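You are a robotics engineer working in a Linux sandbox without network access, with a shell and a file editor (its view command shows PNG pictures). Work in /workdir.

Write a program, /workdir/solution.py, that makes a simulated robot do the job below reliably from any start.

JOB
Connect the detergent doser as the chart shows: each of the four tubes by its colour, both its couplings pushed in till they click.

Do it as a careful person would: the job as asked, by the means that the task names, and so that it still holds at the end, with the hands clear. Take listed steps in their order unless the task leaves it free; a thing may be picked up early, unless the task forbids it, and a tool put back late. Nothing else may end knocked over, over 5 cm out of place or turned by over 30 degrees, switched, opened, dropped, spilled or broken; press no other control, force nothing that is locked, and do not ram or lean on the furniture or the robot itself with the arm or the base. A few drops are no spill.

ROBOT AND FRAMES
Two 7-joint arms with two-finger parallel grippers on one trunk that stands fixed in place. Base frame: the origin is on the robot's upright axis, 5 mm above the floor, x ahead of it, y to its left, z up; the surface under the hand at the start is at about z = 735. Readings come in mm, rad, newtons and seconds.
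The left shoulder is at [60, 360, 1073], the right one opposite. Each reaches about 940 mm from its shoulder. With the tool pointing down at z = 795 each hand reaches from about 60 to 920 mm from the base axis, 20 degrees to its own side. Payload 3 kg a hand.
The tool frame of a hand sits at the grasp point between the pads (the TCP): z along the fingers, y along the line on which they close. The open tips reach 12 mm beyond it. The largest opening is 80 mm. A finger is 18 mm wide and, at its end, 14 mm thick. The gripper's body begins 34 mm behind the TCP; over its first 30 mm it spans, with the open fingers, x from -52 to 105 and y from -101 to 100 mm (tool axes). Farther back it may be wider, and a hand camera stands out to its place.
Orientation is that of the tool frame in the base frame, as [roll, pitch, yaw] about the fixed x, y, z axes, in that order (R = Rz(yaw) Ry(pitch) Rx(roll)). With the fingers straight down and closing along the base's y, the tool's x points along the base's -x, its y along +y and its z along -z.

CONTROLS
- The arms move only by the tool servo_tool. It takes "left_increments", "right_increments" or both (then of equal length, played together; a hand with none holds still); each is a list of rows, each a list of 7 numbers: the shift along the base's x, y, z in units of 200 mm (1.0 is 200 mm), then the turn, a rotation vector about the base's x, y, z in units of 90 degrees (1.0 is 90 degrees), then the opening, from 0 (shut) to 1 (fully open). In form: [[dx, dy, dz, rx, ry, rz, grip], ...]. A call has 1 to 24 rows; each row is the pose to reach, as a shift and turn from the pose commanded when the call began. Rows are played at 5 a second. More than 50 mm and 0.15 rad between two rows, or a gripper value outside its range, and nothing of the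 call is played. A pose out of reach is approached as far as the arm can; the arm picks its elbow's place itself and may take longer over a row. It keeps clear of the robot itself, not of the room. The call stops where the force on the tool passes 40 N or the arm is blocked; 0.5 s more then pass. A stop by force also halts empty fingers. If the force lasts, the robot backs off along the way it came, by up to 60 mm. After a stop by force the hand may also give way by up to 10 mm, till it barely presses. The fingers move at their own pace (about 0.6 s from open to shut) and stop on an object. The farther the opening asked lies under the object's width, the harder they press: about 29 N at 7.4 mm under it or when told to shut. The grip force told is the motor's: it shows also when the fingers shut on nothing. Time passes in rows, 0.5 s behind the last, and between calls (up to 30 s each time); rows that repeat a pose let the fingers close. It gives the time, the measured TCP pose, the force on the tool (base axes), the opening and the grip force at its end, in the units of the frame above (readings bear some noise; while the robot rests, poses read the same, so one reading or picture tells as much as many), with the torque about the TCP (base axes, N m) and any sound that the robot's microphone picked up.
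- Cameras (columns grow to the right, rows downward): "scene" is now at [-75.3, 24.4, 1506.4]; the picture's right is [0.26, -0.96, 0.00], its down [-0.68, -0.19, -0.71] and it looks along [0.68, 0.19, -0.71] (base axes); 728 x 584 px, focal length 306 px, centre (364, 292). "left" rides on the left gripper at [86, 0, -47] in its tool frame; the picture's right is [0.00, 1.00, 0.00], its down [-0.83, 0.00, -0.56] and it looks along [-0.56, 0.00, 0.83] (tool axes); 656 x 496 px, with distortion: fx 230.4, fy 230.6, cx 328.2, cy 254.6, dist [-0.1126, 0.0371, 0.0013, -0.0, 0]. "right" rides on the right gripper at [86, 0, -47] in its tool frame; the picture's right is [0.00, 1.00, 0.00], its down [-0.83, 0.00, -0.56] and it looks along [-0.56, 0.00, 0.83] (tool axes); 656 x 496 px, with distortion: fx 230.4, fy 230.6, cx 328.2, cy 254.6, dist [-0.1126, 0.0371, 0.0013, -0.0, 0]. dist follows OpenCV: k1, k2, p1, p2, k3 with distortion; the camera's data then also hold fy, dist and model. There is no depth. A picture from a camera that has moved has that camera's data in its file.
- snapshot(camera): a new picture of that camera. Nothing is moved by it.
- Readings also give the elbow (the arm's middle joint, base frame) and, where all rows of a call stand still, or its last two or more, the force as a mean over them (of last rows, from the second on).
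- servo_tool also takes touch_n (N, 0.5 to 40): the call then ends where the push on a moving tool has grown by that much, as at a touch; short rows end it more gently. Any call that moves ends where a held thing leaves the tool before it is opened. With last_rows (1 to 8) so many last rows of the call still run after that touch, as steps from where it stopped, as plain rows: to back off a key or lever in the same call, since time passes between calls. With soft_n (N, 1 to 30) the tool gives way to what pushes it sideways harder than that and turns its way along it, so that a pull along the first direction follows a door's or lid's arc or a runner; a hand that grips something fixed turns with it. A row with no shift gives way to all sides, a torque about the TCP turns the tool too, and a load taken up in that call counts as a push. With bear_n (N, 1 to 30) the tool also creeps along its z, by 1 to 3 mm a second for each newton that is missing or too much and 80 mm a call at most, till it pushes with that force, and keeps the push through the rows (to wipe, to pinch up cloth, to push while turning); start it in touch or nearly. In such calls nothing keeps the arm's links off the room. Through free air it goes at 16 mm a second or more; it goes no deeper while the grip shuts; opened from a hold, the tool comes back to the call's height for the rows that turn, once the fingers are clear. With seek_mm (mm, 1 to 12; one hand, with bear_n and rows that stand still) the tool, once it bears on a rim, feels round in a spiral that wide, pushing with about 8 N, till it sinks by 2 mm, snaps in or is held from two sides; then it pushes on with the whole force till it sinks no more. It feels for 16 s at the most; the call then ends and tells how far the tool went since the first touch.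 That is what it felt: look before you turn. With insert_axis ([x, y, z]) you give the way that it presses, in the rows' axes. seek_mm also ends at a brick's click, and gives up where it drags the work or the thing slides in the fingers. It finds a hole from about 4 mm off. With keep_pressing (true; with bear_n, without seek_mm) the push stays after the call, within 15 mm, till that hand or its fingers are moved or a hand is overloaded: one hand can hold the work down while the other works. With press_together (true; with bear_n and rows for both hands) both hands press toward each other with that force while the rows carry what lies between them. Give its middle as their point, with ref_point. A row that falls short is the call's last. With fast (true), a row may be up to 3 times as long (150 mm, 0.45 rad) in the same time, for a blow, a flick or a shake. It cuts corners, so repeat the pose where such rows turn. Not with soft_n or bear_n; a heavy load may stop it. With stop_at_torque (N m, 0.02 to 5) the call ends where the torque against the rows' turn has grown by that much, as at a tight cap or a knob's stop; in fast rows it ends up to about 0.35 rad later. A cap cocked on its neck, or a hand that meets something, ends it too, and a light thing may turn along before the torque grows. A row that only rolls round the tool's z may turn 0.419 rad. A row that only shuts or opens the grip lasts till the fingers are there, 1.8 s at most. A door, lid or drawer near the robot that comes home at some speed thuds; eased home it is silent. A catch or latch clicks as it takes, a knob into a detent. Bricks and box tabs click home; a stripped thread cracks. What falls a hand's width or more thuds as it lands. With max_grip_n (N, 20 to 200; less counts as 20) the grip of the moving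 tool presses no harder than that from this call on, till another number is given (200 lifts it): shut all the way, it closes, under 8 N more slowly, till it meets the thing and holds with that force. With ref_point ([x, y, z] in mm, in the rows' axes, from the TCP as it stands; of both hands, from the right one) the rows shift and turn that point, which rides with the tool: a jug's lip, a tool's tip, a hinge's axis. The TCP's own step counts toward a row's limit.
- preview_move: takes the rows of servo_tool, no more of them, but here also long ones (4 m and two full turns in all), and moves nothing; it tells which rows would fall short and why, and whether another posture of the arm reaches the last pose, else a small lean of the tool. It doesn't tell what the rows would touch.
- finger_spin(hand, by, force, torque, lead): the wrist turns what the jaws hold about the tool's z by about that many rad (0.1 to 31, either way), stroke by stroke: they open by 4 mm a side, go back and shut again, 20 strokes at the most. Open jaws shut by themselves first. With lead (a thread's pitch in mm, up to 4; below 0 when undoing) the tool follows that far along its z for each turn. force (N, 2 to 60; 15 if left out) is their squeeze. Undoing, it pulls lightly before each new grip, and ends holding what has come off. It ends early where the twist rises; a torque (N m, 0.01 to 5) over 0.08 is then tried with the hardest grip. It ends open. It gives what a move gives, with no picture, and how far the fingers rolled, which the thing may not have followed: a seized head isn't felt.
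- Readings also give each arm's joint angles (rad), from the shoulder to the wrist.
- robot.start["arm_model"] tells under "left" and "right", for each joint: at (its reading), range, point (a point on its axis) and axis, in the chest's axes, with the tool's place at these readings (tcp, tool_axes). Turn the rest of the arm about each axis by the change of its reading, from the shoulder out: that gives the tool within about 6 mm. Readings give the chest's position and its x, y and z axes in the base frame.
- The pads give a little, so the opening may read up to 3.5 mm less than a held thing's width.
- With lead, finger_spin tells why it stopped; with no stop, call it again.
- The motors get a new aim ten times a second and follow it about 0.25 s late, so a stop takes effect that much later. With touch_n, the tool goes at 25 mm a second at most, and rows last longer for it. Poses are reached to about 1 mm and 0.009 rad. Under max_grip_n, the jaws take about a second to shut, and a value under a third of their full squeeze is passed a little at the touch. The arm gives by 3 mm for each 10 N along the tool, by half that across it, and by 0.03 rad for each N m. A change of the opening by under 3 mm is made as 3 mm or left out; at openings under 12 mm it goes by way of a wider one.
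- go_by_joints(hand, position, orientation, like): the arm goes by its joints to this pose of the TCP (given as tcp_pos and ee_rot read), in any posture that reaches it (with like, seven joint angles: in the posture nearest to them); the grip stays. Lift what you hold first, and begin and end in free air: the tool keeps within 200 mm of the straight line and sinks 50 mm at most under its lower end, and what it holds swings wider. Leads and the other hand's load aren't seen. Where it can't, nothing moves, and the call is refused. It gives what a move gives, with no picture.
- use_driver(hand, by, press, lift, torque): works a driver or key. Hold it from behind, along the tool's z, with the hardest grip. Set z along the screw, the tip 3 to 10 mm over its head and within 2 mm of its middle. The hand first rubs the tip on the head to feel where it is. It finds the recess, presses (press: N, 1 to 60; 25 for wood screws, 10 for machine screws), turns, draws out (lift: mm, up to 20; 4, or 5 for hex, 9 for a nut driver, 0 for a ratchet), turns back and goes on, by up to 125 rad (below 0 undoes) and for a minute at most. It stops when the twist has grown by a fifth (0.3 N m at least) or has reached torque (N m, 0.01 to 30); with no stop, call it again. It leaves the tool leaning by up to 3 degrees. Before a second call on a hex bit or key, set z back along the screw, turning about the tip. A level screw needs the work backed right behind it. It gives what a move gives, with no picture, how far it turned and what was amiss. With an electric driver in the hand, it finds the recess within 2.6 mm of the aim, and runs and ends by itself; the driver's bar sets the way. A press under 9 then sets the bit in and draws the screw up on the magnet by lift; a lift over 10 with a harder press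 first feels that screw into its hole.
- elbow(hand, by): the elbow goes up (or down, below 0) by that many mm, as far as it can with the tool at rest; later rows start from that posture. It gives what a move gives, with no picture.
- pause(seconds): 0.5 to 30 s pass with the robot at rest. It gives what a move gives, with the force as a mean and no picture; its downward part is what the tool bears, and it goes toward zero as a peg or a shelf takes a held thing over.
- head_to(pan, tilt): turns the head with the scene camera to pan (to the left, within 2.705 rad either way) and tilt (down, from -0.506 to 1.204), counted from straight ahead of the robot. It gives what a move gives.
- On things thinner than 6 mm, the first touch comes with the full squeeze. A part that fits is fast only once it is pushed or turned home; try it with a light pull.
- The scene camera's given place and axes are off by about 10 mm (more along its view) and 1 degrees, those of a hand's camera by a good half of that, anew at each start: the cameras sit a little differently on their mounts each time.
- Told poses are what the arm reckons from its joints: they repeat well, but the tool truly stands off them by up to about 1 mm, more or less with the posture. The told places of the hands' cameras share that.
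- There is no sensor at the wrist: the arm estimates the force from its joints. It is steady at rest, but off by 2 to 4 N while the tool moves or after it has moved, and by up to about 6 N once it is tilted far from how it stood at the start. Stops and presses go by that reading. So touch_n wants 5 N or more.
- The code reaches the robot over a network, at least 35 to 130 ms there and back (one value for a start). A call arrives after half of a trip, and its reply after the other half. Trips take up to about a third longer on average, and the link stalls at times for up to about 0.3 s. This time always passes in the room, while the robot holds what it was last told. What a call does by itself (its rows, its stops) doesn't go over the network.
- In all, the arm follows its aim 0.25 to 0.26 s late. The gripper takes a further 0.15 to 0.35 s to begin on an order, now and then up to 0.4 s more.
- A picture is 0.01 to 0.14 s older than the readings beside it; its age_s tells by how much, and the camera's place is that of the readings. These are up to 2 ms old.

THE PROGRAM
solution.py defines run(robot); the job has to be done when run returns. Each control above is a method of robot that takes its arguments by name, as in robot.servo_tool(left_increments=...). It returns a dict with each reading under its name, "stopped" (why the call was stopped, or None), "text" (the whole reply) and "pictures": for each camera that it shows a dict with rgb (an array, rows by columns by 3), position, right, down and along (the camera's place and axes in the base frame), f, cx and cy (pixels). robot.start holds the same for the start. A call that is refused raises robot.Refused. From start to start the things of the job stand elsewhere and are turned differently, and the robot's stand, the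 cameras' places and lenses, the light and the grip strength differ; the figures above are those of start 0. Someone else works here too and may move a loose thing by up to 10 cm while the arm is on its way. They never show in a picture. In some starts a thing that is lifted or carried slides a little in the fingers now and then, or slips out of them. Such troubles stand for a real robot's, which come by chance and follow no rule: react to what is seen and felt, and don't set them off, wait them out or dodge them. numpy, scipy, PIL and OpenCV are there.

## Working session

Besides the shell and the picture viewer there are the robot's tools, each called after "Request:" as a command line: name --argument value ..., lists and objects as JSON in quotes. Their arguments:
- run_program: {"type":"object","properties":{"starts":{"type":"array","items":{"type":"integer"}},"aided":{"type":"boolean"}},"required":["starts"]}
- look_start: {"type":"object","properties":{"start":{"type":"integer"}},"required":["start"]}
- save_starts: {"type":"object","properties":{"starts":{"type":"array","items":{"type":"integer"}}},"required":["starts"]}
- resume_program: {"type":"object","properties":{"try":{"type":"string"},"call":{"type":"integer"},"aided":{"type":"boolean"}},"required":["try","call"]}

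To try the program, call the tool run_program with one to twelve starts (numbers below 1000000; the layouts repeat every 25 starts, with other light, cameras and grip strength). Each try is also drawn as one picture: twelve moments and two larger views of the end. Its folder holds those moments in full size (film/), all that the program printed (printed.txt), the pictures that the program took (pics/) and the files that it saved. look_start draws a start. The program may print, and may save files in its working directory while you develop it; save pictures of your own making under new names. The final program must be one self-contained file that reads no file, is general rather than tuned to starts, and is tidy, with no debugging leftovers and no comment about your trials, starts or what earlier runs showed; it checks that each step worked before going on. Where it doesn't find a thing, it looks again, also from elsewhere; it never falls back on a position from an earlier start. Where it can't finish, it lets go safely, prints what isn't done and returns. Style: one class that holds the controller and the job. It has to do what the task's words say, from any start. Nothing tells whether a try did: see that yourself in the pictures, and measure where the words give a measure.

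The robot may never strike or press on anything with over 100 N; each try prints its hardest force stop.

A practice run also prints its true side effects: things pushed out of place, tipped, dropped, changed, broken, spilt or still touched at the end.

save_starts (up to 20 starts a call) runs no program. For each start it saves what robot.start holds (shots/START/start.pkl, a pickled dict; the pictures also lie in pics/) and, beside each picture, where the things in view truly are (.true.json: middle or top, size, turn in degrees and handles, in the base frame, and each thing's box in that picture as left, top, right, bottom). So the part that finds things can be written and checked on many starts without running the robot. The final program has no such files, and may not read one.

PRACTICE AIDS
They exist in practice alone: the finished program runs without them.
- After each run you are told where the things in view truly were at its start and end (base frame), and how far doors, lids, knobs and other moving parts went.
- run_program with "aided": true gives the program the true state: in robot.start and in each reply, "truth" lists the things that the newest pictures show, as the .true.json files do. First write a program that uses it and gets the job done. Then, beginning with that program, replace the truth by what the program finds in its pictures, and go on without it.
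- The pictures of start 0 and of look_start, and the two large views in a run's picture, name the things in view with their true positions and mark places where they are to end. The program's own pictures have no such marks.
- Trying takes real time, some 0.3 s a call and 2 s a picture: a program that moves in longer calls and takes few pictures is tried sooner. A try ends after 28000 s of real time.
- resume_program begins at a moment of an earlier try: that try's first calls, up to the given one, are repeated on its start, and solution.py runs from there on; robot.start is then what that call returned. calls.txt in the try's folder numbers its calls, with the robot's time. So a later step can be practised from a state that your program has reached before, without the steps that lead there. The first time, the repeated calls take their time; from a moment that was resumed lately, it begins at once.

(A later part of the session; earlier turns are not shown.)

```bash
cd /workdir && ls . src dev runs && wc -l src/* && cat src/a_head.py src/b_kin.py
```

```text
.:
__pycache__
clean.py
dev
pics
runs
shots
solution.py
src
start0

dev:
base.py
build.sh
cal0.py
cal1.py
cam.py
col.py
kin.py
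log.py
mont.py
summ.py
t1.py
t_mat.py
wall.py
x0.npy

runs:
002_start0
003_start0
004_start0

src:
a_head.py
b_kin.py
c_vis.py
d_job.py
  115 src/a_head.py
  221 src/b_kin.py
  270 src/c_vis.py
  193 src/d_job.py
  799 total
"""Connects the four tubes of the detergent doser as its chart shows.

Lengths are in mm and poses are 4x4 matrices. Most of them are in the board frame: its origin is
on the mat under the middle of the pump's front face, x points into the ports, y left and z up.
A coupling's frame sits in the middle of its coloured body, with x along its nose.
"""
import itertools

import cv2
import numpy as np
from scipy.optimize import least_squares
from scipy.spatial.transform import Rotation

HANDS = ("left", "right")
HUES = {"orange": 26, "green": 120, "blue": 217, "pink": 341}

# The doser.
PORT_NAMES = ("DETERGENT", "SOFTENER", "PUMP 1 IN", "PUMP 1 OUT", "PUMP 2 IN", "PUMP 2 OUT", "WASH", "RINSE")
DETERGENT, SOFTENER, IN_1, OUT_1, IN_2, OUT_2, WASH, RINSE = range(8)
PORTS = np.array([[0, 265, 40], [0, 165, 40], [0, 67, 40], [0, 27, 40],
                  [0, -27, 40], [0, -67, 40], [25, -192, 40], [25, -248, 40]], float)
# Low and high corners of the canisters and their caps, pump, pump heads, inlet block, pipe and chart.
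FIXTURES = np.array([[[0, 225, 0], [85, 305, 122]], [[20, 243, 0], [65, 287, 142]],
                     [[0, 125, 0], [85, 205, 122]], [[20, 143, 0], [65, 187, 142]],
                     [[0, -95, 0], [85, 95, 93]], [[16, -78, 0], [75, 78, 109]],
                     [[25, -282, 0], [85, -158, 78]], [[42, -301, 0], [68, -139, 55]],
                     [[85, -325, 0], [260, 355, 55]], [[125, -325, 0], [260, 135, 130]],
                     [[165, -325, 0], [260, 135, 270]]], float)
BOARD_FRONT, BOARD_RIGHT, BOARD_LEFT, BOARD_THICKNESS = -239, -325, 355, 9
CHART_ROW, CHART_SLOPE = (185, 158), 30
NOMINAL_MAT_HEIGHT = 748

# A coupling.
BODY_HALF_LENGTH, BODY_HALF_WIDTH, NOSE_LENGTH, TAIL_LENGTH = 14, 8, 13, 10
TUBE_RADIUS, TUBE_SPAN = 3, 415

# The hand.
FULL_OPENING, TIP_REACH, FINGER_HALF_WIDTH, FINGER_THICKNESS = 80, 12.2, 9, 14
CARRY_HEIGHT, HOVER_HEIGHT, PICK_OPENING, RELEASE_OPENING = 58, 95, 30, 26
RAISED_POSTURE, REACHING_POSTURE = (0.4, -0.2, 0, 2.3, 0, 1, 0), (0.4, 0.5, 0, 2.3, 0, 0.6, 0)


def pose(position=(0, 0, 0), yaw=0.0, pitch=0.0, roll=0.0):
    """A pose from a position and angles in degrees."""
    result = np.eye(4)
    result[:3, :3] = Rotation.from_euler("xyz", [roll, pitch, yaw], degrees=True).as_matrix()
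    result[:3, 3] = position
    return result


def tool_pose(position, yaw=0.0, tilt=0.0, roll=0.0):
    """A TCP pose with the fingers down, tipped by tilt toward the heading yaw."""
    return pose(position, yaw, roll=roll) @ pose(pitch=180 - tilt)


def transform(frame, points):
    return np.asarray(points, float) @ frame[:3, :3].T + frame[:3, 3]


def heading(frame):
    return float(np.degrees(np.arctan2(frame[1, 0], frame[0, 0])))


def wrap(degrees):
    return (degrees + 180) % 360 - 180


def ramp(value, low, high):
    return np.clip((value - low) / (high - low), 0, 1)


def offset(start, goal):
    """The shift and the rotation vector that lead from one pose to another."""
    return goal[:3, 3] - start[:3, 3], Rotation.from_matrix(goal[:3, :3] @ start[:3, :3].T).as_rotvec()


def subdivide(poses, step, turn):
    """The poses after the first, filled in so that none is over step mm or turn rad from the last."""
    result = []
    for start, goal in zip(poses, poses[1:]):
        shift, spin = offset(start, goal)
        count = int(np.ceil(max(np.linalg.norm(shift) / step, np.linalg.norm(spin) / turn, 1)))
        for share in np.arange(1, count + 1) / count:
            between = pose(start[:3, 3] + share * shift)
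            between[:3, :3] = Rotation.from_rotvec(share * spin).as_matrix() @ start[:3, :3]
            result.append(between)
    return result


def lattice(*axes):
    return np.stack(np.meshgrid(*axes, indexing="ij"), -1).astype(float)


class DoserJob:
    """Holds the arms' controller, the vision and the steps of the job.

    A step that did not work raises RuntimeError; its caller frees the hands and tries again.
    """

    def __init__(self, robot):
        self.robot = robot
        self.state = robot.start
        self.chest = pose(robot.start["chest position"])
        self.opening = {hand: FULL_OPENING for hand in HANDS}
        self.aim = {hand: self.measured(hand) for hand in HANDS}
        self.board = {hand: np.eye(4) for hand in HANDS}
        self.mount = {hand: np.eye(4) for hand in HANDS}
        self.balance = {hand: np.ones(3) for hand in HANDS}
        self.parked = {hand: False for hand in HANDS}
        self.held = {hand: None for hand in HANDS}
        self.random = np.random.default_rng(0)
        self.chart = None
        self.plugged = set()
        self.sounds = ""

    # ------------------------------------------------------------------ arm model

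    def joints(self, hand):
        return np.array(self.state[f"{hand}_joint angles"], float)

    def measured(self, hand):
        roll, pitch, yaw = np.degrees(self.state[f"{hand}_ee_rot"])
        return pose(self.state[f"{hand}_tcp_pos"], yaw, pitch, roll)

    def tcp(self, hand):
        return np.linalg.inv(self.board[hand]) @ self.measured(hand)

    def forward(self, hand, postures):
        """TCP poses, joint points and joint axes of a batch of postures."""
        model = self.robot.start["arm_model"][hand]
        frame = np.tile(np.linalg.inv(self.board[hand]) @ self.chest, (len(postures), 1, 1))
        link = np.tile(np.eye(4), (len(postures), 1, 1))
        points, axes = [], []
        for point, axis, angle in zip(model["point"], model["axis"], (postures - model["at"]).T):
            axis = np.array(axis) / np.linalg.norm(axis)
            points.append(frame[:, :3, :3] @ point + frame[:, :3, 3])
            axes.append(frame[:, :3, :3] @ axis)
            cross, angle = np.cross(np.eye(3), axis), angle[:, None, None]
            link[:, :3, :3] = np.eye(3) + np.sin(angle) * cross + (1 - np.cos(angle)) * (cross @ cross)
            link[:, :3, 3] = point - link[:, :3, :3] @ point
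            frame = frame @ link
        tool = np.eye(4)
        tool[:3, :3], tool[:3, 3] = np.transpose(model["tool_axes"]), model["tcp"]
        return frame @ tool, np.stack(points, 1), np.stack(axes, 1)

    def joint_step(self, hand, postures, goal):
        """The least joint motion toward a pose, which is how the arm follows rows, and the miss."""
        tools, points, axes = self.forward(hand, postures)
        spin = Rotation.from_matrix(goal[:3, :3] @ tools[:, :3, :3].transpose(0, 2, 1)).as_rotvec()
        error = np.hstack([(goal[:3, 3] - tools[:, :3, 3]) / 1000, spin])
        columns = np.concatenate([np.cross(axes, tools[:, None, :3, 3] - points) / 1000, axes], 2)
        square = columns.transpose(0, 2, 1) @ columns + 2e-5 * np.eye(6)
        return (columns @ np.linalg.solve(square, error[..., None]))[..., 0], np.abs(error).max(1)

    @staticmethod
    def hand_spheres(opening):
        """The gripper with its fingers, front block and camera as rows of x, y, z, radius."""
        edges = [side * (opening / 2 + out) for side in (-1, 1) for out in (0, FINGER_THICKNESS)]
        parts = [lattice([-FINGER_HALF_WIDTH, FINGER_HALF_WIDTH], edges, [TIP_REACH, -15], [0]),
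                 lattice([-11, 11], np.linspace(-90, 90, 9), [-45, -68, -90], [11]),
                 lattice([-52, -29], [-18, 0, 18], [-48, -66, -84], [0]),
                 lattice([88], [-8, 8], [-69], [17]),
                 lattice([0], [0], [-140, -190, -240], [52])]
        return np.vstack([part.reshape(-1, 4) for part in parts])

    def arm_spheres(self, hand, postures):
        """Centres and radii of spheres round the links from the elbow to the wrist."""
        _, points, axes = self.forward(hand, postures)
        upper, elbow, wrist = points[:, 2], points[:, 3], points[:, 4]
        mirror = -1 if hand == "left" else 1
        along, bulge = mirror * axes[:, 4], mirror * axes[:, 5]
        centres = [upper, elbow + 55 * axes[:, 3], elbow - 55 * axes[:, 3], wrist - 270 * along,
                   wrist - 180 * along + 30 * bulge, wrist - 90 * along + 70 * bulge, wrist + 80 * bulge, wrist]
        return np.stack(centres, 1), np.array([60, 62, 62, 62, 60, 45, 52, 60])

    def whole_arm_spheres(self, hand, postures):
        centres, radii = self.arm_spheres(hand, postures)
        tools = self.forward(hand, postures)[0]
        lumps = np.array([[0, -60, -50], [0, 60, -50], [60, 0, -60], [0, 0, -40], [0, 0, -140], [0, 0, -235]])
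        lumps = lumps @ tools[:, :3, :3].transpose(0, 2, 1) + tools[:, None, :3, 3]
        return np.concatenate([centres, lumps], 1), np.r_[radii, [58] * 6]

    def room_clearance(self, hand, centres, radii):
        """How far spheres stay from the doser and from wherever a wall may stand on the left."""
        beyond = np.maximum(FIXTURES[:, 0] - centres[..., None, :], centres[..., None, :] - FIXTURES[:, 1])
        fixtures = (np.linalg.norm(np.maximum(beyond, 0), axis=-1) + np.minimum(beyond.max(-1), 0)).min(-1)
        shoulder = self.robot.start["arm_model"]["left"]["point"][0]
        free = transform(np.linalg.inv(self.board[hand]) @ self.chest, np.add(shoulder, [0, 140, 0]))
        corner = BOARD_FRONT if free[1] < BOARD_LEFT else 300
        wall = np.interp(centres[..., 0], [free[0], corner], [free[1], BOARD_LEFT]) - centres[..., 1]
        return (np.minimum(fixtures, wall) - radii).min(-1)

    def hand_clearance(self, hand, poses, opening):
        spheres = self.hand_spheres(opening)
        centres = np.array([transform(tool, spheres[:, :3]) for tool in poses])
        return self.room_clearance(hand, centres, spheres[:, 3]).min()

    def arm_clearance(self, hand, postures, alone=False):
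        """How far each posture stays from the room, the bench and, unless alone, the other arm."""
        centres, radii = self.arm_spheres(hand, postures)
        room = np.minimum(self.room_clearance(hand, centres, radii), (centres[..., 2] - radii).min(1) - 20)
        if alone:
            return room
        other = self.other(hand)
        centres, radii = self.whole_arm_spheres(hand, postures)
        theirs, their_radii = self.whole_arm_spheres(other, self.joints(other)[None])
        apart = np.linalg.norm(centres[:, :, None] - theirs[0], axis=-1) - radii[:, None] - their_radii
        return np.minimum(room, apart.min((1, 2)) - 15)

    @staticmethod
    def other(hand):
        return HANDS[1 - HANDS.index(hand)]

    # ------------------------------------------------------------------ planning

    def ease(self, hand, postures, path, alone=False):
        """For each posture at the head of a path, how easily the arm follows it; under 0 it cannot."""
        low, high = np.transpose(self.robot.start["arm_model"][hand]["range"])
        slack = np.full((4, len(postures)), 1.0)
        for goal in [path[0]] + subdivide(path, 25, 0.1):
            before = postures
            for _ in range(3):
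                step, miss = self.joint_step(hand, postures, goal)
                postures = postures + np.clip(step, -0.5, 0.5)
            slack = np.minimum(slack, [(np.minimum(postures - low, high - postures).min(1) - 0.02) / 0.3,
                                       (self.arm_clearance(hand, postures, alone) - 5) / 50,
                                       (0.45 - np.abs(postures - before).max(1)) / 0.3,
                                       np.where(miss < 0.003, (postures[:, 3] - 0.65) / 0.4, -1)])
        worst = slack.min(0)
        return np.where(worst > 0, (worst + slack.mean(0)) / 2, worst)

    def swing_is_free(self, hand, start, goal):
        """Whether the arm can go straight by its joints, above the tubes and clear of the room."""
        postures = np.linspace(start, goal, 16)
        spheres = self.hand_spheres(self.opening[hand])
        centres = np.array([transform(tool, spheres[:, :3]) for tool in self.forward(hand, postures)[0]])
        gaps = [(self.arm_clearance(hand, postures), 10),
                (self.room_clearance(hand, centres, spheres[:, 3]), 25),
                ((centres[..., 2] - spheres[:, 3]).min(1), 70)]
        return all(gap.min() >= min(wanted, gap[0] - 2, gap[-1] - 2) for gap, wanted in gaps)

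    def postures_for(self, hand, path, alone=False):
        """The postures at the head of a path from which the arm can follow it, and their ease."""
        low, high = np.transpose(self.robot.start["arm_model"][hand]["range"])
        swivel, wrist = self.random.uniform(-1, 1, (2, 90, 1))
        postures = np.vstack([self.joints(hand), np.array(REACHING_POSTURE) + swivel * [1.6, 0, -1.5, 0, 0, 0, 0]
                              + wrist * [0, 0, 0, 0, 2, 0, -2]])
        for _ in range(50):
            step, miss = self.joint_step(hand, postures, path[0])
            step /= np.maximum(1, np.abs(step).max(1, keepdims=True) / 0.3)
            postures = np.clip(postures + step, low + 0.03, high - 0.03)
        postures = postures[miss < 1e-3]
        ease = self.ease(hand, postures, path, alone) if len(postures) else np.zeros(0)
        return postures[ease > 0], ease[ease > 0]

    def easier_hand(self, path, opening):
        """The hand that follows a path more easily and its ease; (None, 0) if neither can."""
        if self.hand_clearance("left", [path[0]] + subdivide(path, 15, 0.15), opening) < 2:
            return None, 0
        ease = {hand: self.postures_for(hand, path, alone=True)[1].max(initial=0) for hand in HANDS}
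        hand = max(HANDS, key=lambda name: ease[name] * (1 if self.parked[name] else 1.15))
        return (hand if ease[hand] else None), ease[hand]

    def plan(self, hand, path):
        """The postures that lead to the best one for a path, or None."""
        postures, ease = self.postures_for(hand, path)
        now = self.joints(hand)
        effort = 0.03 * np.abs(postures - now).max(1) + 0.04 * np.abs(postures[:, [2, 4]]).sum(1)
        for goal in postures[np.argsort(effort - ease)]:
            for share in (0, 0.3, 0.6, 1):
                way = [(1 - share) * (now + goal) / 2 + share * np.array(RAISED_POSTURE), goal] if share else [goal]
                if all(self.swing_is_free(hand, a, b) for a, b in zip([now] + way, way)):
                    return way
        return None

    # ------------------------------------------------------------------ motion

    def note(self, hand, reply, aim=None):
        """Takes in a reply; without an aim, or after a stop, the hand is aimed where it stands."""
        self.state = reply
        self.sounds += f" {reply.get('heard', '')}"
        self.aim[hand] = self.measured(hand) if aim is None or reply["stopped"] else aim
        self.parked[hand] = False

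    def move(self, hand, poses, opening=None, step=25, turn=0.1, rest=0, **options):
        """Leads the TCP through poses in straight lines. Returns why it stopped early, or None."""
        if opening is not None:
            self.opening[hand] = opening
        goals = subdivide([self.aim[hand]] + [self.board[hand] @ goal for goal in poses], step, turn)
        goals += [goals[-1] if goals else self.aim[hand]] * rest
        for first in range(0, len(goals), 24):
            batch = goals[first:first + 24]
            rows = [np.r_[shift / 200, spin / (np.pi / 2), self.opening[hand] / FULL_OPENING].tolist()
                    for shift, spin in (offset(self.aim[hand], goal) for goal in batch)]
            self.note(hand, self.robot.servo_tool(**{f"{hand}_increments": rows}, **options), batch[-1])
            if self.state["stopped"]:
                return self.state["stopped"]
        return None

    def must_move(self, hand, poses, **options):
        stopped = self.move(hand, poses, **options)
        if stopped:
            raise RuntimeError(stopped)

    def set_fingers(self, hand, opening):
        self.move(hand, [], opening=opening, rest=3)
        return self.state[f"{hand}_finger_gap"]

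    def swing(self, hand, way):
        """Goes through postures by the joints, in hops short enough to keep to the checked way."""
        for start, goal in zip([self.joints(hand)] + way, way):
            hops = int(np.ceil(np.abs(goal - start).max() / 1.2))
            for posture in np.linspace(start, goal, hops + 1)[1:]:
                aim = self.board[hand] @ self.forward(hand, posture[None])[0][0]
                angles = Rotation.from_matrix(aim[:3, :3]).as_euler("xyz")
                self.note(hand, self.robot.go_by_joints(hand=hand, position=aim[:3, 3].tolist(),
                                                        orientation=angles.tolist(), like=posture.tolist()), aim)
                if self.state["stopped"]:
                    raise RuntimeError(self.state["stopped"])

    def travel(self, hand, path):
        """Brings an empty hand to the head of a path, in a posture that suits the rest of it."""
        way = self.plan(hand, path)
        if way is not None:
            self.swing(hand, way)
        return way is not None

    def park(self, hand):
        """Draws a hand back in front of its shoulder, out of the other arm's way."""
        if not self.parked[hand]:
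            place = (400, 340, 1200) if hand == "left" else (380, -480, 1120)
            self.parked[hand] = self.travel(hand, [np.linalg.inv(self.board[hand]) @ tool_pose(place)])

    def take_turn(self, hand):
        self.park(self.other(hand))
```

```bash
cd /workdir && cat src/c_vis.py
```

```text
    # ------------------------------------------------------------------ cameras

    @staticmethod
    def as_view(name, picture):
        told = pose(picture["position"])
        axes = np.transpose([picture["right"], picture["down"], picture["along"]])
        told[:3, :3] = Rotation.from_matrix(axes).as_matrix()
        return {"name": name, "rgb": np.asarray(picture["rgb"], np.float32), "told": told,
                "focal": np.array([picture["f"], picture.get("fy", picture["f"])]),
                "centre": np.array([picture["cx"], picture["cy"]]), "dist": picture.get("dist", np.zeros(5))}

    def look(self, name):
        return self.as_view(name, self.robot.snapshot(camera=name)["pictures"][name])

    def camera(self, view):
        return np.linalg.inv(self.board[view["name"]]) @ view["told"] @ self.mount[view["name"]]

    def project(self, view, points, camera=None):
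        local = transform(np.linalg.inv(self.camera(view) if camera is None else camera), points)
        depth = np.maximum(local[..., 2], 1)
        x, y = np.clip(local[..., 0] / depth, -4, 4), np.clip(local[..., 1] / depth, -4, 4)
        k1, k2, p1, p2, k3 = view["dist"]
        r2 = x * x + y * y
        gain = 1 + r2 * (k1 + r2 * (k2 + r2 * k3))
        bent = np.stack([x * gain + 2 * p1 * x * y + p2 * (r2 + 2 * x * x),
                         y * gain + p1 * (r2 + 2 * y * y) + 2 * p2 * x * y], -1)
        return bent * view["focal"] + view["centre"]

    def sample(self, view, image, grid, camera=None):
        """What an image shows at a two-dimensional grid of points; 0 outside the picture."""
        pixels = self.project(view, np.squeeze(grid), camera).astype(np.float32)
        return cv2.remap(np.asarray(image, np.float32), pixels[..., 0], pixels[..., 1], cv2.INTER_LINEAR)

    def mat_colour(self, view):
        grid = lattice(np.arange(BOARD_FRONT + 15, -10, 5), np.arange(BOARD_RIGHT + 15, BOARD_LEFT - 15, 5), [0])
        seen = self.sample(view, cv2.blur(view["rgb"], (5, 5)), grid).reshape(-1, 3)
        seen = seen[seen.min(1) > 0]
        return np.median(seen, 0) if len(seen) > 50 else np.full(3, 50.0)

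    def masks(self, view):
        """For each tube colour and for white, how much each pixel looks like it, from 0 to 1."""
        if "masks" not in view:
            image = cv2.GaussianBlur(view["rgb"], (0, 0), 0.7) * self.balance[view["name"]]
            hue, saturation, value = cv2.split(cv2.cvtColor(image.astype(np.float32), cv2.COLOR_RGB2HSV))
            mat = self.mat_colour(view).mean()
            view["masks"] = {"white": ramp(saturation, 0.28, 0.16) * ramp(value, 1.3 * mat, 2.1 * mat)}
            for colour, middle in HUES.items():
                spread, least = {"orange": (18, 0.55), "pink": (26, 0.28), "blue": (30, 0.36)}.get(colour, (50, 0.22))
                view["masks"][colour] = (ramp(np.abs(wrap(hue - middle)), spread, 0.6 * spread)
                                         * ramp(saturation, least - 0.07, least + 0.07)
                                         * ramp(saturation * value, 7, 15))
        return view["masks"]

    # ------------------------------------------------------------------ the board, its ports and its chart

    def find_mat(self, views):
        """The board's rough pose in the base frame, from the dark mat on the light bench, or None."""
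        cell, best = 5, (0.45, None)
        darkness = []
        for view in views:
            grey = cv2.medianBlur(view["rgb"].mean(2).astype(np.uint8), 5)
            darkness.append(np.where(grey < 0.58 * np.median(grey), 1.0, -1.0))
        xs, ys = np.arange(BOARD_FRONT - 30, -10, cell), np.arange(BOARD_RIGHT - 30, BOARD_LEFT + 30, cell)
        inside = np.outer(xs > BOARD_FRONT + 5, (ys > BOARD_RIGHT + 5) & (ys < BOARD_LEFT - 5))
        template = np.where(inside, 0.5 / inside.sum(), -0.5 / (~inside).sum()).astype(np.float32)
        grid = lattice(np.arange(200, 1100, cell), np.arange(-800, 900, cell), [0])
        for yaw in range(-30, 31):
            turned = pose((0, 0, NOMINAL_MAT_HEIGHT), yaw)
            votes = [self.sample(view, dark, transform(turned, grid), view["told"])
                     for view, dark in zip(views, darkness)]
            top = np.sum(votes, 0) / np.maximum(np.abs(votes).sum(0), 1)
            _, score, _, (column, row) = cv2.minMaxLoc(cv2.matchTemplate(top, template, cv2.TM_CCORR))
            if score > best[0]:
                best = score, turned @ pose(grid[row, column, 0] - [xs[0], ys[0], 0])
        return best[1]

    def locate_board(self):
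        board = self.find_mat([self.as_view(*item) for item in self.robot.start["pictures"].items()])
        for pan in (0.2, -0.3, 0.7):
            if board is None:
                self.state = self.robot.head_to(pan=pan, tilt=0.8)
                board = self.find_mat([self.look("scene")])
        if board is None:
            raise RuntimeError("the doser's board is not in sight")
        self.board = {hand: board for hand in HANDS}

    def ring_match(self, view, x, ys, zs):
        """How much an upright plane looks like a port's ring at evenly spaced ys and zs."""
        cell = ys[1] - ys[0]
        rim = np.arange(1, round(13 / cell) + 1) * cell
        padded = [np.r_[axis[0] - rim[::-1], axis, axis[-1] + rim] for axis in (ys, zs, [0])]
        image = self.sample(view, view["rgb"].max(2), lattice([x], padded[0], padded[1]))
        radius = np.hypot(*np.meshgrid(padded[2], padded[2]))
        ring = np.interp(radius, [4, 5, 5.9, 6.9, 9.7, 11.1], [0.1, 0.6, 0.6, 0.25, 0.25, 1])
        return cv2.matchTemplate(image, ring.astype(np.float32), cv2.TM_CCOEFF_NORMED)

    def search_ports(self, view):
        """Where the row of ports fits one picture best, near where it is believed to be."""
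        ys, zs = np.arange(-400.0, 400), np.arange(-60.0, 140)
        match = cv2.GaussianBlur(np.maximum(self.ring_match(view, 0, ys, zs), 0) ** 2, (0, 0), 1.5)
        eye = self.camera(view)[:3, 3]
        shifts = lattice(np.arange(-42, 43, 3), np.arange(-42, 43, 2), np.arange(-26, 27, 2)).reshape(-1, 1, 3)
        best = (-1, None)
        for yaw in np.arange(-4, 4.1, 1):
            ports = transform(pose(yaw=yaw), PORTS) + shifts
            hits = eye + (ports - eye) * (eye[0] / (eye[0] - ports[..., :1]))
            rows = np.clip(np.rint(hits[..., 1] - ys[0]), 0, len(ys) - 1).astype(int)
            columns = np.clip(np.rint(hits[..., 2] - zs[0]), 0, len(zs) - 1).astype(int)
            scores = match[rows, columns].sum(1)
            if scores.max() > best[0]:
                best = scores.max(), ports[scores.argmax()]
        return best[1]

    def find_ring(self, view, near):
        """The pixel at the middle of the port's ring that shows close to a point, or None."""
        pixel = self.project(view, near)
        if np.any(pixel < 25) or np.any(pixel > np.array(view["rgb"].shape[1::-1]) - 25):
            return None
        span = np.arange(-5, 5.1, 0.2)
        _, score, _, (column, row) = cv2.minMaxLoc(self.ring_match(view, near[0], near[1] + span, near[2] + span))
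        return self.project(view, near + [0, span[row], span[column]]) if score > 0.72 else None

    def adjust(self, hand, sightings):
        """Fits the camera's seat on the hand and the board's pose to (view, port, pixel) sightings."""
        def unpack(values):
            return pose(values[:3], *values[3:6]), self.board[hand] @ pose(values[6:9], values[9])

        def misses(values):
            mount, board = unpack(values)
            inverse = np.linalg.inv(board)
            return np.concatenate([self.project(view, PORTS[port], inverse @ view["told"] @ mount) - pixel
                                   for view, port, pixel in sightings] + [values[:3] / 15, values[3:6]])

        fit = least_squares(misses, np.zeros(10), loss="soft_l1", x_scale="jac")
        self.mount[hand], self.board[hand] = unpack(fit.x)
        return np.median(np.linalg.norm(fit.fun[:-6].reshape(-1, 2), axis=1))

    def calibrate(self, hand):
        """Looks at the ports from several sides until the camera and the board agree. Returns the views."""
        self.take_turn(hand)
        middle = 80 if hand == "left" else -130
        stands = [(-200, 0, 220, 0, 10, 0), (-110, 50, 150, -35, 10, 0), (-60, 0, 105, 0, 20, -20),
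                  (-90, 0, 90, 0, -5, 0), (-60, 20, 105, 0, 30, 20), (-110, -50, 140, 40, 15, 0),
                  (-130, -40, 220, 0, 35, 0), (-140, 40, 130, -15, 20, 10), (-140, -60, 130, 15, 10, -10)]
        views, sightings = [], []
        for x, y, z, yaw, tilt, roll in stands:
            if not self.travel(hand, [tool_pose((x, middle + y, z), yaw, tilt, roll)]):
                continue
            view = self.look(hand)
            found = [(view, port, self.find_ring(view, near)) for port, near in enumerate(self.search_ports(view))]
            found = [sighting for sighting in found if sighting[2] is not None]
            if len(found) < 4:
                continue
            views.append(view)
            sightings += found
            miss = self.adjust(hand, sightings)
            if len(views) >= 7 and miss < 1:
                break
        if len(views) < 4 or miss > 1.5:
            raise RuntimeError(f"the {hand} camera does not find the ports")
        mat = np.mean([self.mat_colour(view) for view in views], 0)
        self.balance[hand] = mat.mean() / mat
        return views

    def read_chart(self, views):
        """The colour of each port: the chart draws one coloured plug for each, in the ports' order."""
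        slope = np.radians(CHART_SLOPE)
        ys, ups = np.arange(125, -305, -1.0), np.arange(-24, 25, 2.0)
        grid = np.array([[(CHART_ROW[0] + up * np.sin(slope), y, CHART_ROW[1] + up * np.cos(slope))
                          for y in ys] for up in ups])
        readings = []
        for view in views:
            strips = {colour: self.sample(view, self.masks(view)[colour], grid) > 0.5 for colour in HUES}
            for row in range(len(ups)):
                marks = []
                for colour, strip in strips.items():
                    edges = np.flatnonzero(np.diff(np.r_[0, strip[row], 0])).reshape(-1, 2)
                    marks += [(first, colour) for first, last in edges if 7 <= last - first <= 22]
                reading = tuple(colour for _, colour in sorted(marks))
                if sorted(reading) == sorted(2 * list(HUES)):
                    readings.append(reading)
        return max(readings, key=readings.count) if readings else None

    # ------------------------------------------------------------------ couplings

    @staticmethod
    def coupling_parts():
        """Outline points of a coupling's convex parts: nose, body, tail and the first bit of tube."""
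        turns = np.arange(12) * np.pi / 6

        def rings(*sections):
            return np.array([(x, radius * np.cos(a), radius * np.sin(a)) for x, radius in sections for a in turns])

        half = np.array([BODY_HALF_LENGTH, BODY_HALF_WIDTH, BODY_HALF_WIDTH])
        insets = [(0, 2.5, 2.5), (2.5, 0, 2.5), (2.5, 2.5, 0), (0.7, 0.7, 2.5), (0.7, 2.5, 0.7), (2.5, 0.7, 0.7)]
        body = np.vstack([lattice(*[(-1, 1)] * 3).reshape(-1, 3) * (half - inset) for inset in insets])
        tip, end = half[0] + NOSE_LENGTH, -half[0] - TAIL_LENGTH
        return [rings((half[0], 4.2), (tip - 2, 4.2), (tip, 3)), body, rings((-half[0], 5.5), (end, 3.7)),
                rings((end, TUBE_RADIUS), (end - 10, TUBE_RADIUS))]

    def fit_coupling(self, view, colour, place, guesses, steps):
        """Lays a coupling's outline over a picture. place(values) is its pose, searched from the best
        of the guesses. Returns the values and the shares of its body and white parts that match."""
        parts, zoom = self.coupling_parts(), 3
        points, splits = np.vstack(parts), np.cumsum([len(part) for part in parts])[:-1]
        camera = self.camera(view)
        around = self.project(view, np.vstack([transform(place(guess), points) for guess in guesses]))
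        size = np.array(view["rgb"].shape[1::-1])
        low = np.clip(around.min(0) - 25, 0, size - 2).astype(int)
        high = np.clip(around.max(0) + 25, low + 2, size).astype(int)
        coloured, white = (cv2.resize(self.masks(view)[name][low[1]:high[1], low[0]:high[0]], None, fx=zoom, fy=zoom)
                           for name in (colour, "white"))

        def draw(values):
            frame = place(values)
            pixels = (self.project(view, transform(frame, points), camera) - low + 0.5) * zoom - 0.5
            outlines = np.split(np.rint(16 * pixels).astype(np.int32), splits)
            eye = transform(np.linalg.inv(frame), camera[:3, 3])[0]
            labels = np.zeros(white.shape, np.uint8)
            for index in np.argsort([-np.abs(np.clip(eye, part[:, 0].min(), part[:, 0].max()) - eye) for part in parts]):
                cv2.fillConvexPoly(labels, cv2.convexHull(outlines[index]), int(1 + index % 2), shift=4)
            regions = [cv2.compare(labels, label, cv2.CMP_EQ) for label in (2, 1)]
            return (np.array([cv2.mean(mask, region)[0] for mask, region in zip((coloured, white), regions)]),
                    np.array([cv2.countNonZero(region) for region in regions]))

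        def score(values):
            shares, areas = draw(values)
            return (shares - [0.5, 0.4]) @ areas

        values = np.array(max(guesses, key=score), float)
        best = score(values)
        moves = [np.array(move) * steps for move in itertools.product((0, -1, 1), repeat=len(steps))
                 if 1 <= np.count_nonzero(move) <= 2]
        for scale in (1, 0.5, 0.25, 0.12):
            for _ in range(8):
                scores = [score(values + scale * move) for move in moves]
                if max(scores) <= best:
                    break
                values, best = values + scale * moves[int(np.argmax(scores))], max(scores)
        return values, draw(values)[0]

    @staticmethod
    def floor(x, y):
        return 0 if x > BOARD_FRONT and BOARD_RIGHT < y < BOARD_LEFT else -BOARD_THICKNESS

    def lying(self, values):
        x, y, yaw = values
        return pose((x, y, self.floor(x, y) + BODY_HALF_WIDTH), yaw)

    def loose_couplings(self, view, colour):
        """Poses of the couplings of one colour that lie in a picture."""
        xs, ys = np.arange(-420.0, 85), np.arange(-720.0, 420)
        grid = np.squeeze(lattice(xs, ys, [BODY_HALF_WIDTH]))
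        top = self.sample(view, self.masks(view)[colour], grid) > 0.5
        eye = self.camera(view)[:3, 3]
        top &= np.linalg.norm(grid[..., :2] - eye[:2], axis=-1) < 1.2 * eye[2]
        for low, high in FIXTURES:
            top &= ~np.all((grid > low - 1) & (grid < high + [500, 1, 1]), -1)
        thickness = cv2.distanceTransform(top.astype(np.uint8), cv2.DIST_L2, 5)
        _, _, sizes, middles = cv2.connectedComponentsWithStats((thickness > 6.5).astype(np.uint8))
        found = []
        for size, (column, row) in zip(sizes[1:, cv2.CC_STAT_AREA], middles[1:]):
            if not 20 < size < 1500:
                continue
            guesses = [(xs[0] + row, ys[0] + column, yaw) for yaw in range(-180, 180, 10)]
            values, (body, white) = self.fit_coupling(view, colour, self.lying, guesses, (2, 2, 6))
            if body > 0.75 and white > 0.35:
                found.append((body + white, self.lying(values)))
        return [frame for _, frame in sorted(found, key=lambda item: -item[0])[:2]]
```

```bash
cd /workdir && cat src/d_job.py dev/build.sh dev/log.py dev/t_mat.py dev/mont.py
```

```text
    def find(self, colour, side, expected):
        """The loose coupling of a colour that lies farthest to one side (1 left, -1 right).
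        The search begins over the y at which it is expected."""
        loose = sum(self.chart[port] == colour and port not in self.plugged for port in range(len(PORTS)))
        stands = [("left", -95, 150), ("left", -95, -20), ("right", -95, -190), ("right", -95, -450),
                  ("left", -230, 100), ("right", -230, -250), ("right", -70, -60), ("left", -70, 215)]
        found = []
        for hand, x, y in sorted(stands[:4], key=lambda stand: abs(stand[2] - expected)) + stands[4:]:
            self.take_turn(hand)
            if not self.travel(hand, [tool_pose((x, y, 200), tilt=-10)]):
                continue
            for frame in self.loose_couplings(self.look(hand), colour):
                if loose == 1 or side * frame[1, 0] > 0.5:
                    return frame
                if all(np.linalg.norm(frame[:3, 3] - known[:3, 3]) > 25 for known in found):
                    found.append(frame)
            if len(found) >= loose:
                break
        if not found:
            raise RuntimeError(f"no loose {colour} coupling is in sight")
        return max(found, key=lambda frame: side * frame[1, 3])

    def confirm(self, hand, colour, coupling):
        """Looks at a coupling from close by. Returns the view and its pose, if it is still there."""
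        view = self.look(hand)
        for frame in self.loose_couplings(view, colour):
            if np.linalg.norm(frame[:3, 3] - coupling[:3, 3]) < 12 and abs(wrap(heading(frame) - heading(coupling))) < 12:
                return view, frame
        raise RuntimeError(f"the {colour} coupling is not where it was seen")

    # ------------------------------------------------------------------ handling couplings

    @staticmethod
    def tip_height(tilt):
        """The TCP's height at which tipped fingers just clear the ground."""
        return TIP_REACH * np.cos(np.radians(tilt)) + FINGER_HALF_WIDTH * abs(np.sin(np.radians(tilt))) + 1.2

    def grip_for(self, port):
        """The TCP in the coupling's frame. A tall canister leaves room for the hand only if that
        is tipped well back and holds the coupling near its tail."""
        tilt, back = (32, 7.5) if port in (DETERGENT, SOFTENER) else (22, 4)
        return tool_pose((-back, 0, self.tip_height(tilt) - BODY_HALF_WIDTH), tilt=tilt)

    @staticmethod
    def approach(coupling, grip):
        grasp = coupling @ grip
        hover = tool_pose((*grasp[:2, 3], HOVER_HEIGHT), heading(grasp) + 180, 5)
        return [hover, pose((0, 0, 30)) @ grasp, grasp]

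    @staticmethod
    def retreat(tool):
        """The way off a coupling that has been let go: up out of the fingers' reach, then back."""
        clear = pose((-3, 0, 28)) @ tool
        return [clear, pose((min(0, -75 - clear[0, 3]), min(0, 220 - clear[1, 3]), HOVER_HEIGHT + 20 - clear[2, 3])) @ clear]

    def rake(self, colour, coupling):
        """Draws a coupling that lies too near the doser for a grasp away from it, with shut fingers."""
        across = np.clip(wrap(2 * heading(coupling) + 180) / 2, -30, 30)
        turn = -20 * np.sign(heading(coupling))
        for behind, yaw, tilt in itertools.product((3, 34), (across, 0), (10, 20, 30)):
            x, y, _ = transform(coupling, (-behind, 0, 0))
            down = pose((x, y, 0), yaw) @ tool_pose((23, 0, self.tip_height(tilt) + 1), tilt=tilt)
            front = FIXTURES[(FIXTURES[:, 0, 1] < y + 60) & (FIXTURES[:, 1, 1] > y - 60), 0, 0].min(initial=85)
            stroke = np.clip(coupling[0, 3] - front + 112, 20, 110)
            end = pose((x - stroke, y, 0), yaw + turn) @ tool_pose((18, 0, self.tip_height(tilt) + 1), tilt=tilt)
            above = pose((0, 0, 50)) @ down
            path = [pose((-25, 0, 35)) @ above, above, down, end, pose((6, 0, 0)) @ end, pose((6, 0, 85)) @ end]
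            hand = self.easier_hand(path, 0)[0]
            if hand:
                break
        else:
            raise RuntimeError(f"the {colour} coupling is out of the fingers' reach")
        self.take_turn(hand)
        if not self.travel(hand, path):
            raise RuntimeError(f"no free way to the {colour} coupling")
        seen = self.confirm(hand, colour, coupling)[1]
        path = [pose(seen[:3, 3] - coupling[:3, 3]) @ tool for tool in path]
        self.must_move(hand, path[1:2], opening=0, rest=3)
        self.must_move(hand, path[2:3], step=8)
        self.must_move(hand, path[3:], step=8)

    def pick(self, colour, side, expected, grip, route):
        """Grasps a coupling with the hand that can carry it along route(coupling). Returns both."""
        for _ in range(4):
            coupling = self.find(colour, side, expected)
            options = []
            for skew in (0, -8, 8, -16, 16):
                taken = coupling @ pose(yaw=skew)
                path = self.approach(taken, grip) + [frame @ grip for frame in route(taken)]
                hand, ease = self.easier_hand(path + self.retreat(path[-1]), RELEASE_OPENING)
                if hand and self.hand_clearance(hand, path[:3], PICK_OPENING) > 2.5:
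                    options.append((ease - abs(skew) / 60, hand, skew, path))
                    if ease > 0.7:
                        break
            print(colour, coupling[:3, 3].round(), round(heading(coupling)), [(round(o[0], 2), *o[1:3]) for o in options])
            if options:
                break
            self.rake(colour, coupling)
        else:
            raise RuntimeError(f"the {colour} coupling cannot be grasped")
        _, hand, skew, path = max(options, key=lambda option: option[0])
        self.take_turn(hand)
        if not self.travel(hand, path + self.retreat(path[-1])):
            raise RuntimeError(f"no free way to the {colour} coupling")
        view, coupling = self.confirm(hand, colour, coupling)
        coupling = coupling @ pose(yaw=skew)
        _, above, grasp = self.approach(coupling, grip)
        self.must_move(hand, [above], opening=PICK_OPENING)
        self.move(hand, [grasp], step=5, touch_n=9)
        gap = self.set_fingers(hand, 0)
        self.held[hand] = grip
        if abs(gap - 2 * BODY_HALF_WIDTH) > 2:
            raise RuntimeError(f"the fingers shut to {gap} mm on the {colour} coupling")
        return hand, coupling

    def carry(self, hand, frames, **options):
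        self.must_move(hand, [frame @ self.held[hand] for frame in frames], **{"step": 14, **options})
        if self.state[f"{hand}_finger_gap"] < 2 * BODY_HALF_WIDTH - 3:
            raise RuntimeError("the coupling slipped out of the fingers")

    def let_go(self, hand):
        self.set_fingers(hand, RELEASE_OPENING)
        self.held[hand] = None
        self.move(hand, self.retreat(self.tcp(hand)), step=15)

    @staticmethod
    def lifted(coupling, height=CARRY_HEIGHT):
        return pose((*transform(coupling, (-10, 0, 0))[:2], height), heading(coupling))

    def draw_aside(self, colour, distance):
        """Slides a tube along its length to the right, so that the others are not laid over it."""
        def route(coupling):
            x, y = coupling[0, 3] - 60, coupling[1, 3] - distance
            end = self.lying((x, y, -90))
            return [self.lifted(coupling, 35), pose((x, y, 35), -90), pose((0, 12, 1)) @ end]

        hand, coupling = self.pick(colour, -1, -250, self.grip_for(RINSE), route)
        frames = route(coupling)
        self.carry(hand, frames[:-1])
        self.move(hand, [frames[-1] @ self.held[hand]], step=5, touch_n=9)
        self.let_go(hand)

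    @staticmethod
    def seat(port, gap=0.0):
        """A coupling's pose gap mm short of home. By the wall it is rolled, to lean the hand away."""
        return pose(PORTS[port] - [BODY_HALF_LENGTH + gap, 0, 0], roll=22 if port == DETERGENT else 0)

    def connect(self, port, expected, pull=0):
        colour = self.chart[port]
        side = 1 if port == self.chart.index(colour) else -1

        def route(coupling):
            up = self.lifted(coupling)
            x, y, _ = PORTS[port]
            drawn = [pose((0, -pull, 0)) @ up] if pull else []
            turned = pose((min(x - 80, (up[0, 3] - 80) / 2), min(220, (up[1, 3] - pull + y) / 2), CARRY_HEIGHT))
            return [up, *drawn, turned, pose((0, 0, 12)) @ self.seat(port, 55), self.seat(port, NOSE_LENGTH + 5), self.seat(port)]

        hand, coupling = self.pick(colour, side, expected, self.grip_for(port), route)
        frames = route(coupling)
        self.carry(hand, frames[:-2])
        self.look(hand)
        self.carry(hand, frames[-2:-1], step=8, rest=1)
        self.sounds = ""
        self.move(hand, [], rest=2, bear_n=30, seek_mm=5, insert_axis=self.board[hand][:3, 0].tolist())
        print(PORT_NAMES[port], hand, self.sounds, (self.tcp(hand) @ np.linalg.inv(self.held[hand]))[:3, 3] - self.seat(port)[:3, 3])
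        self.look(hand)
        self.let_go(hand)
        self.look(hand)
        self.plugged.add(port)

    def run(self):
        self.locate_board()
        views = self.calibrate("right")
        self.board["left"] = self.board["right"]
        views += self.calibrate("left")
        self.chart = self.read_chart(views)
        print(self.chart)
        self.connect(DETERGENT, 220)
        self.draw_aside(self.chart[RINSE], 270)
        self.connect(IN_2, -200, 80)
        self.connect(SOFTENER, 150)
        self.connect(IN_1, -50)
        self.connect(OUT_2, -100)
        self.connect(RINSE, -450)
        self.connect(OUT_1, 150)
        self.connect(WASH, -250)
        for hand in HANDS:
            self.park(hand)


def run(robot):
    DoserJob(robot).run()
#!/bin/bash
# usage: build.sh [devfile]   (no argument: the final program)
cd /workdir; cat src/*.py > clean.py; cp clean.py solution.py
if [ -n "$1" ]; then cat dev/log.py >> solution.py; [ "$1" != log ] && cat $1 >> solution.py; fi
python3 -m py_compile solution.py


import pickle, time
np.set_printoptions(suppress=True, precision=1, linewidth=200)
class Spy:
    def __init__(s, robot):
        s._r = robot; s.start = robot.start; s.Refused = robot.Refused; s.n = 0; s.job = None; s.f = open('trace.txt', 'w'); s.t = time.process_time()
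    def __getattr__(s, name):
        def call(**kw):
            s.n += 1
            try: r = getattr(s._r, name)(**kw)
            except s.Refused as e:
                print(f'#{s.n} REFUSED', name, e); s.n -= 1; raise
            j = s.job
            if name == 'snapshot':
                c = kw['camera']; v = j.as_view(c, r['pictures'][c]); v['rgb'] = v['rgb'].astype(np.uint8)
                import sys
                tag = sys._getframe(2).f_code.co_name
                pickle.dump(dict(view=v, truth=r.get('truth'), board=j.board, mount=j.mount, balance=j.balance, held=j.held, chart=j.chart, plugged=j.plugged,
                                 state={k: x for k, x in j.state.items() if k not in ('pictures', 'truth')}), open(f'v{s.n:03d}_{c}_{tag}.pkl', 'wb'))
                s.truth = r.get('truth'); print(f'#{s.n} snap {c} {tag}', file=s.f, flush=True)
            elif 'left_tcp_pos' in r:
                h = kw.get('hand') or ('left' if 'left_increments' in kw else 'right')
                B = np.linalg.inv(j.board[h]); q = np.array(r[h+'_joint angles'])
                ex = {k: v for k, v in r.items() if not k.startswith(('left_', 'right_', 'left joints', 'right joints', 'chest', 'head', 'truth', 'pict', 'text', 'time')) and v}
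                opt = {k: v for k, v in kw.items() if k in ('touch_n', 'bear_n', 'seek_mm', 'soft_n')}
                line = f"#{s.n} t{r['time_s']} {name[:5]} {h[0]} p{transform(B, r[h+'_tcp_pos'])} F{B[:3,:3]@r[h+'_force']} gap {r[h+'_finger_gap']}/{r[h+'_gripper_force']} q{q.round(2).tolist()} {opt or ''} {ex or ''}"
                if 'like' in kw: line += f" dq {np.abs(q-kw['like']).max():.2f}"
                print(line, file=s.f, flush=True)
            return r
        return call
def make(robot, cls=None):
    spy = Spy(robot); spy.job = (cls or DoserJob)(spy); return spy.job
def run(robot):
    make(robot).run()
import sys,json,pickle,time; sys.path.insert(0,'.')
from clean import *
np.set_printoptions(suppress=True, precision=1, linewidth=200)
class R: pass
def true_board(i):
    t=[t for c in ('scene','left','right') for t in json.load(open(f'shots/{i}/pics/000_{c}.true.json'))['things'] if t['name']=='inlet block'][0]
    return pose((*t['centre'][:2],t['foot_top_z'][0]),t['yaw']+90)@pose((-55,220,0))
def job(i):
    r=R(); r.start=pickle.load(open(f'shots/{i}/start.pkl','rb')); return DoserJob(r)
def load(f):
    d=pickle.load(open(f,'rb')); j=job(0)
    for k in ('board','mount','balance','held','chart','plugged','state'): setattr(j,k,d[k])
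    v=d['view']; v['rgb']=v['rgb'].astype(np.float32); return j,v,d
if __name__=='__main__':
  for i in range(12):
    j=job(i); t=time.time(); j.locate_board(); e=np.linalg.inv(true_board(i))@j.board['left']
    print(i,e[:3,3],round(heading(e),1),round(time.time()-t,1),end=' ')
    b=j.find_mat([j.as_view('scene',j.robot.start['pictures']['scene'])]); print(None if b is None else (np.linalg.inv(true_board(i))@b)[:3,3])
    for h in HANDS:
        v=j.as_view(h,j.robot.start['pictures'][h]); P=j.search_ports(v); s=[(v,k,j.find_ring(v,p)) for k,p in enumerate(P)]; s=[x for x in s if x[2] is not None]
        if len(s)>=4: j.adjust(h,s)
        m=j.mat_colour(v); j.balance[h]=m.mean()/m
        print('   ',h,len(s),j.read_chart([v]) is not None,[(c[0],[(int(f[0,3]),int(f[1,3]),int(heading(f))) for f in j.loose_couplings(v,c)]) for c in HUES],round(time.time()-t,1))
import sys,pickle
from PIL import Image
out=sys.argv[1]; cols=int(sys.argv[2]); sc=float(sys.argv[3]); fs=sys.argv[4:]
ims=[]
for f in fs:
    if f.endswith('.pkl'):
        d=pickle.load(open(f,'rb')); c=list(d['pictures'])[0]; m=Image.fromarray(d['pictures'][c]['rgb'])
        if c!='scene': m=m.rotate(180)
    else: m=Image.open(f).convert('RGB')
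    ims.append(m.resize((int(m.width*sc),int(m.height*sc)),Image.LANCZOS))
w=max(m.width for m in ims);h=max(m.height for m in ims)
o=Image.new('RGB',(w*cols,h*((len(ims)+cols-1)//cols)))
for i,m in enumerate(ims): o.paste(m,(i%cols*w,i//cols*h))
o.save(out)
```

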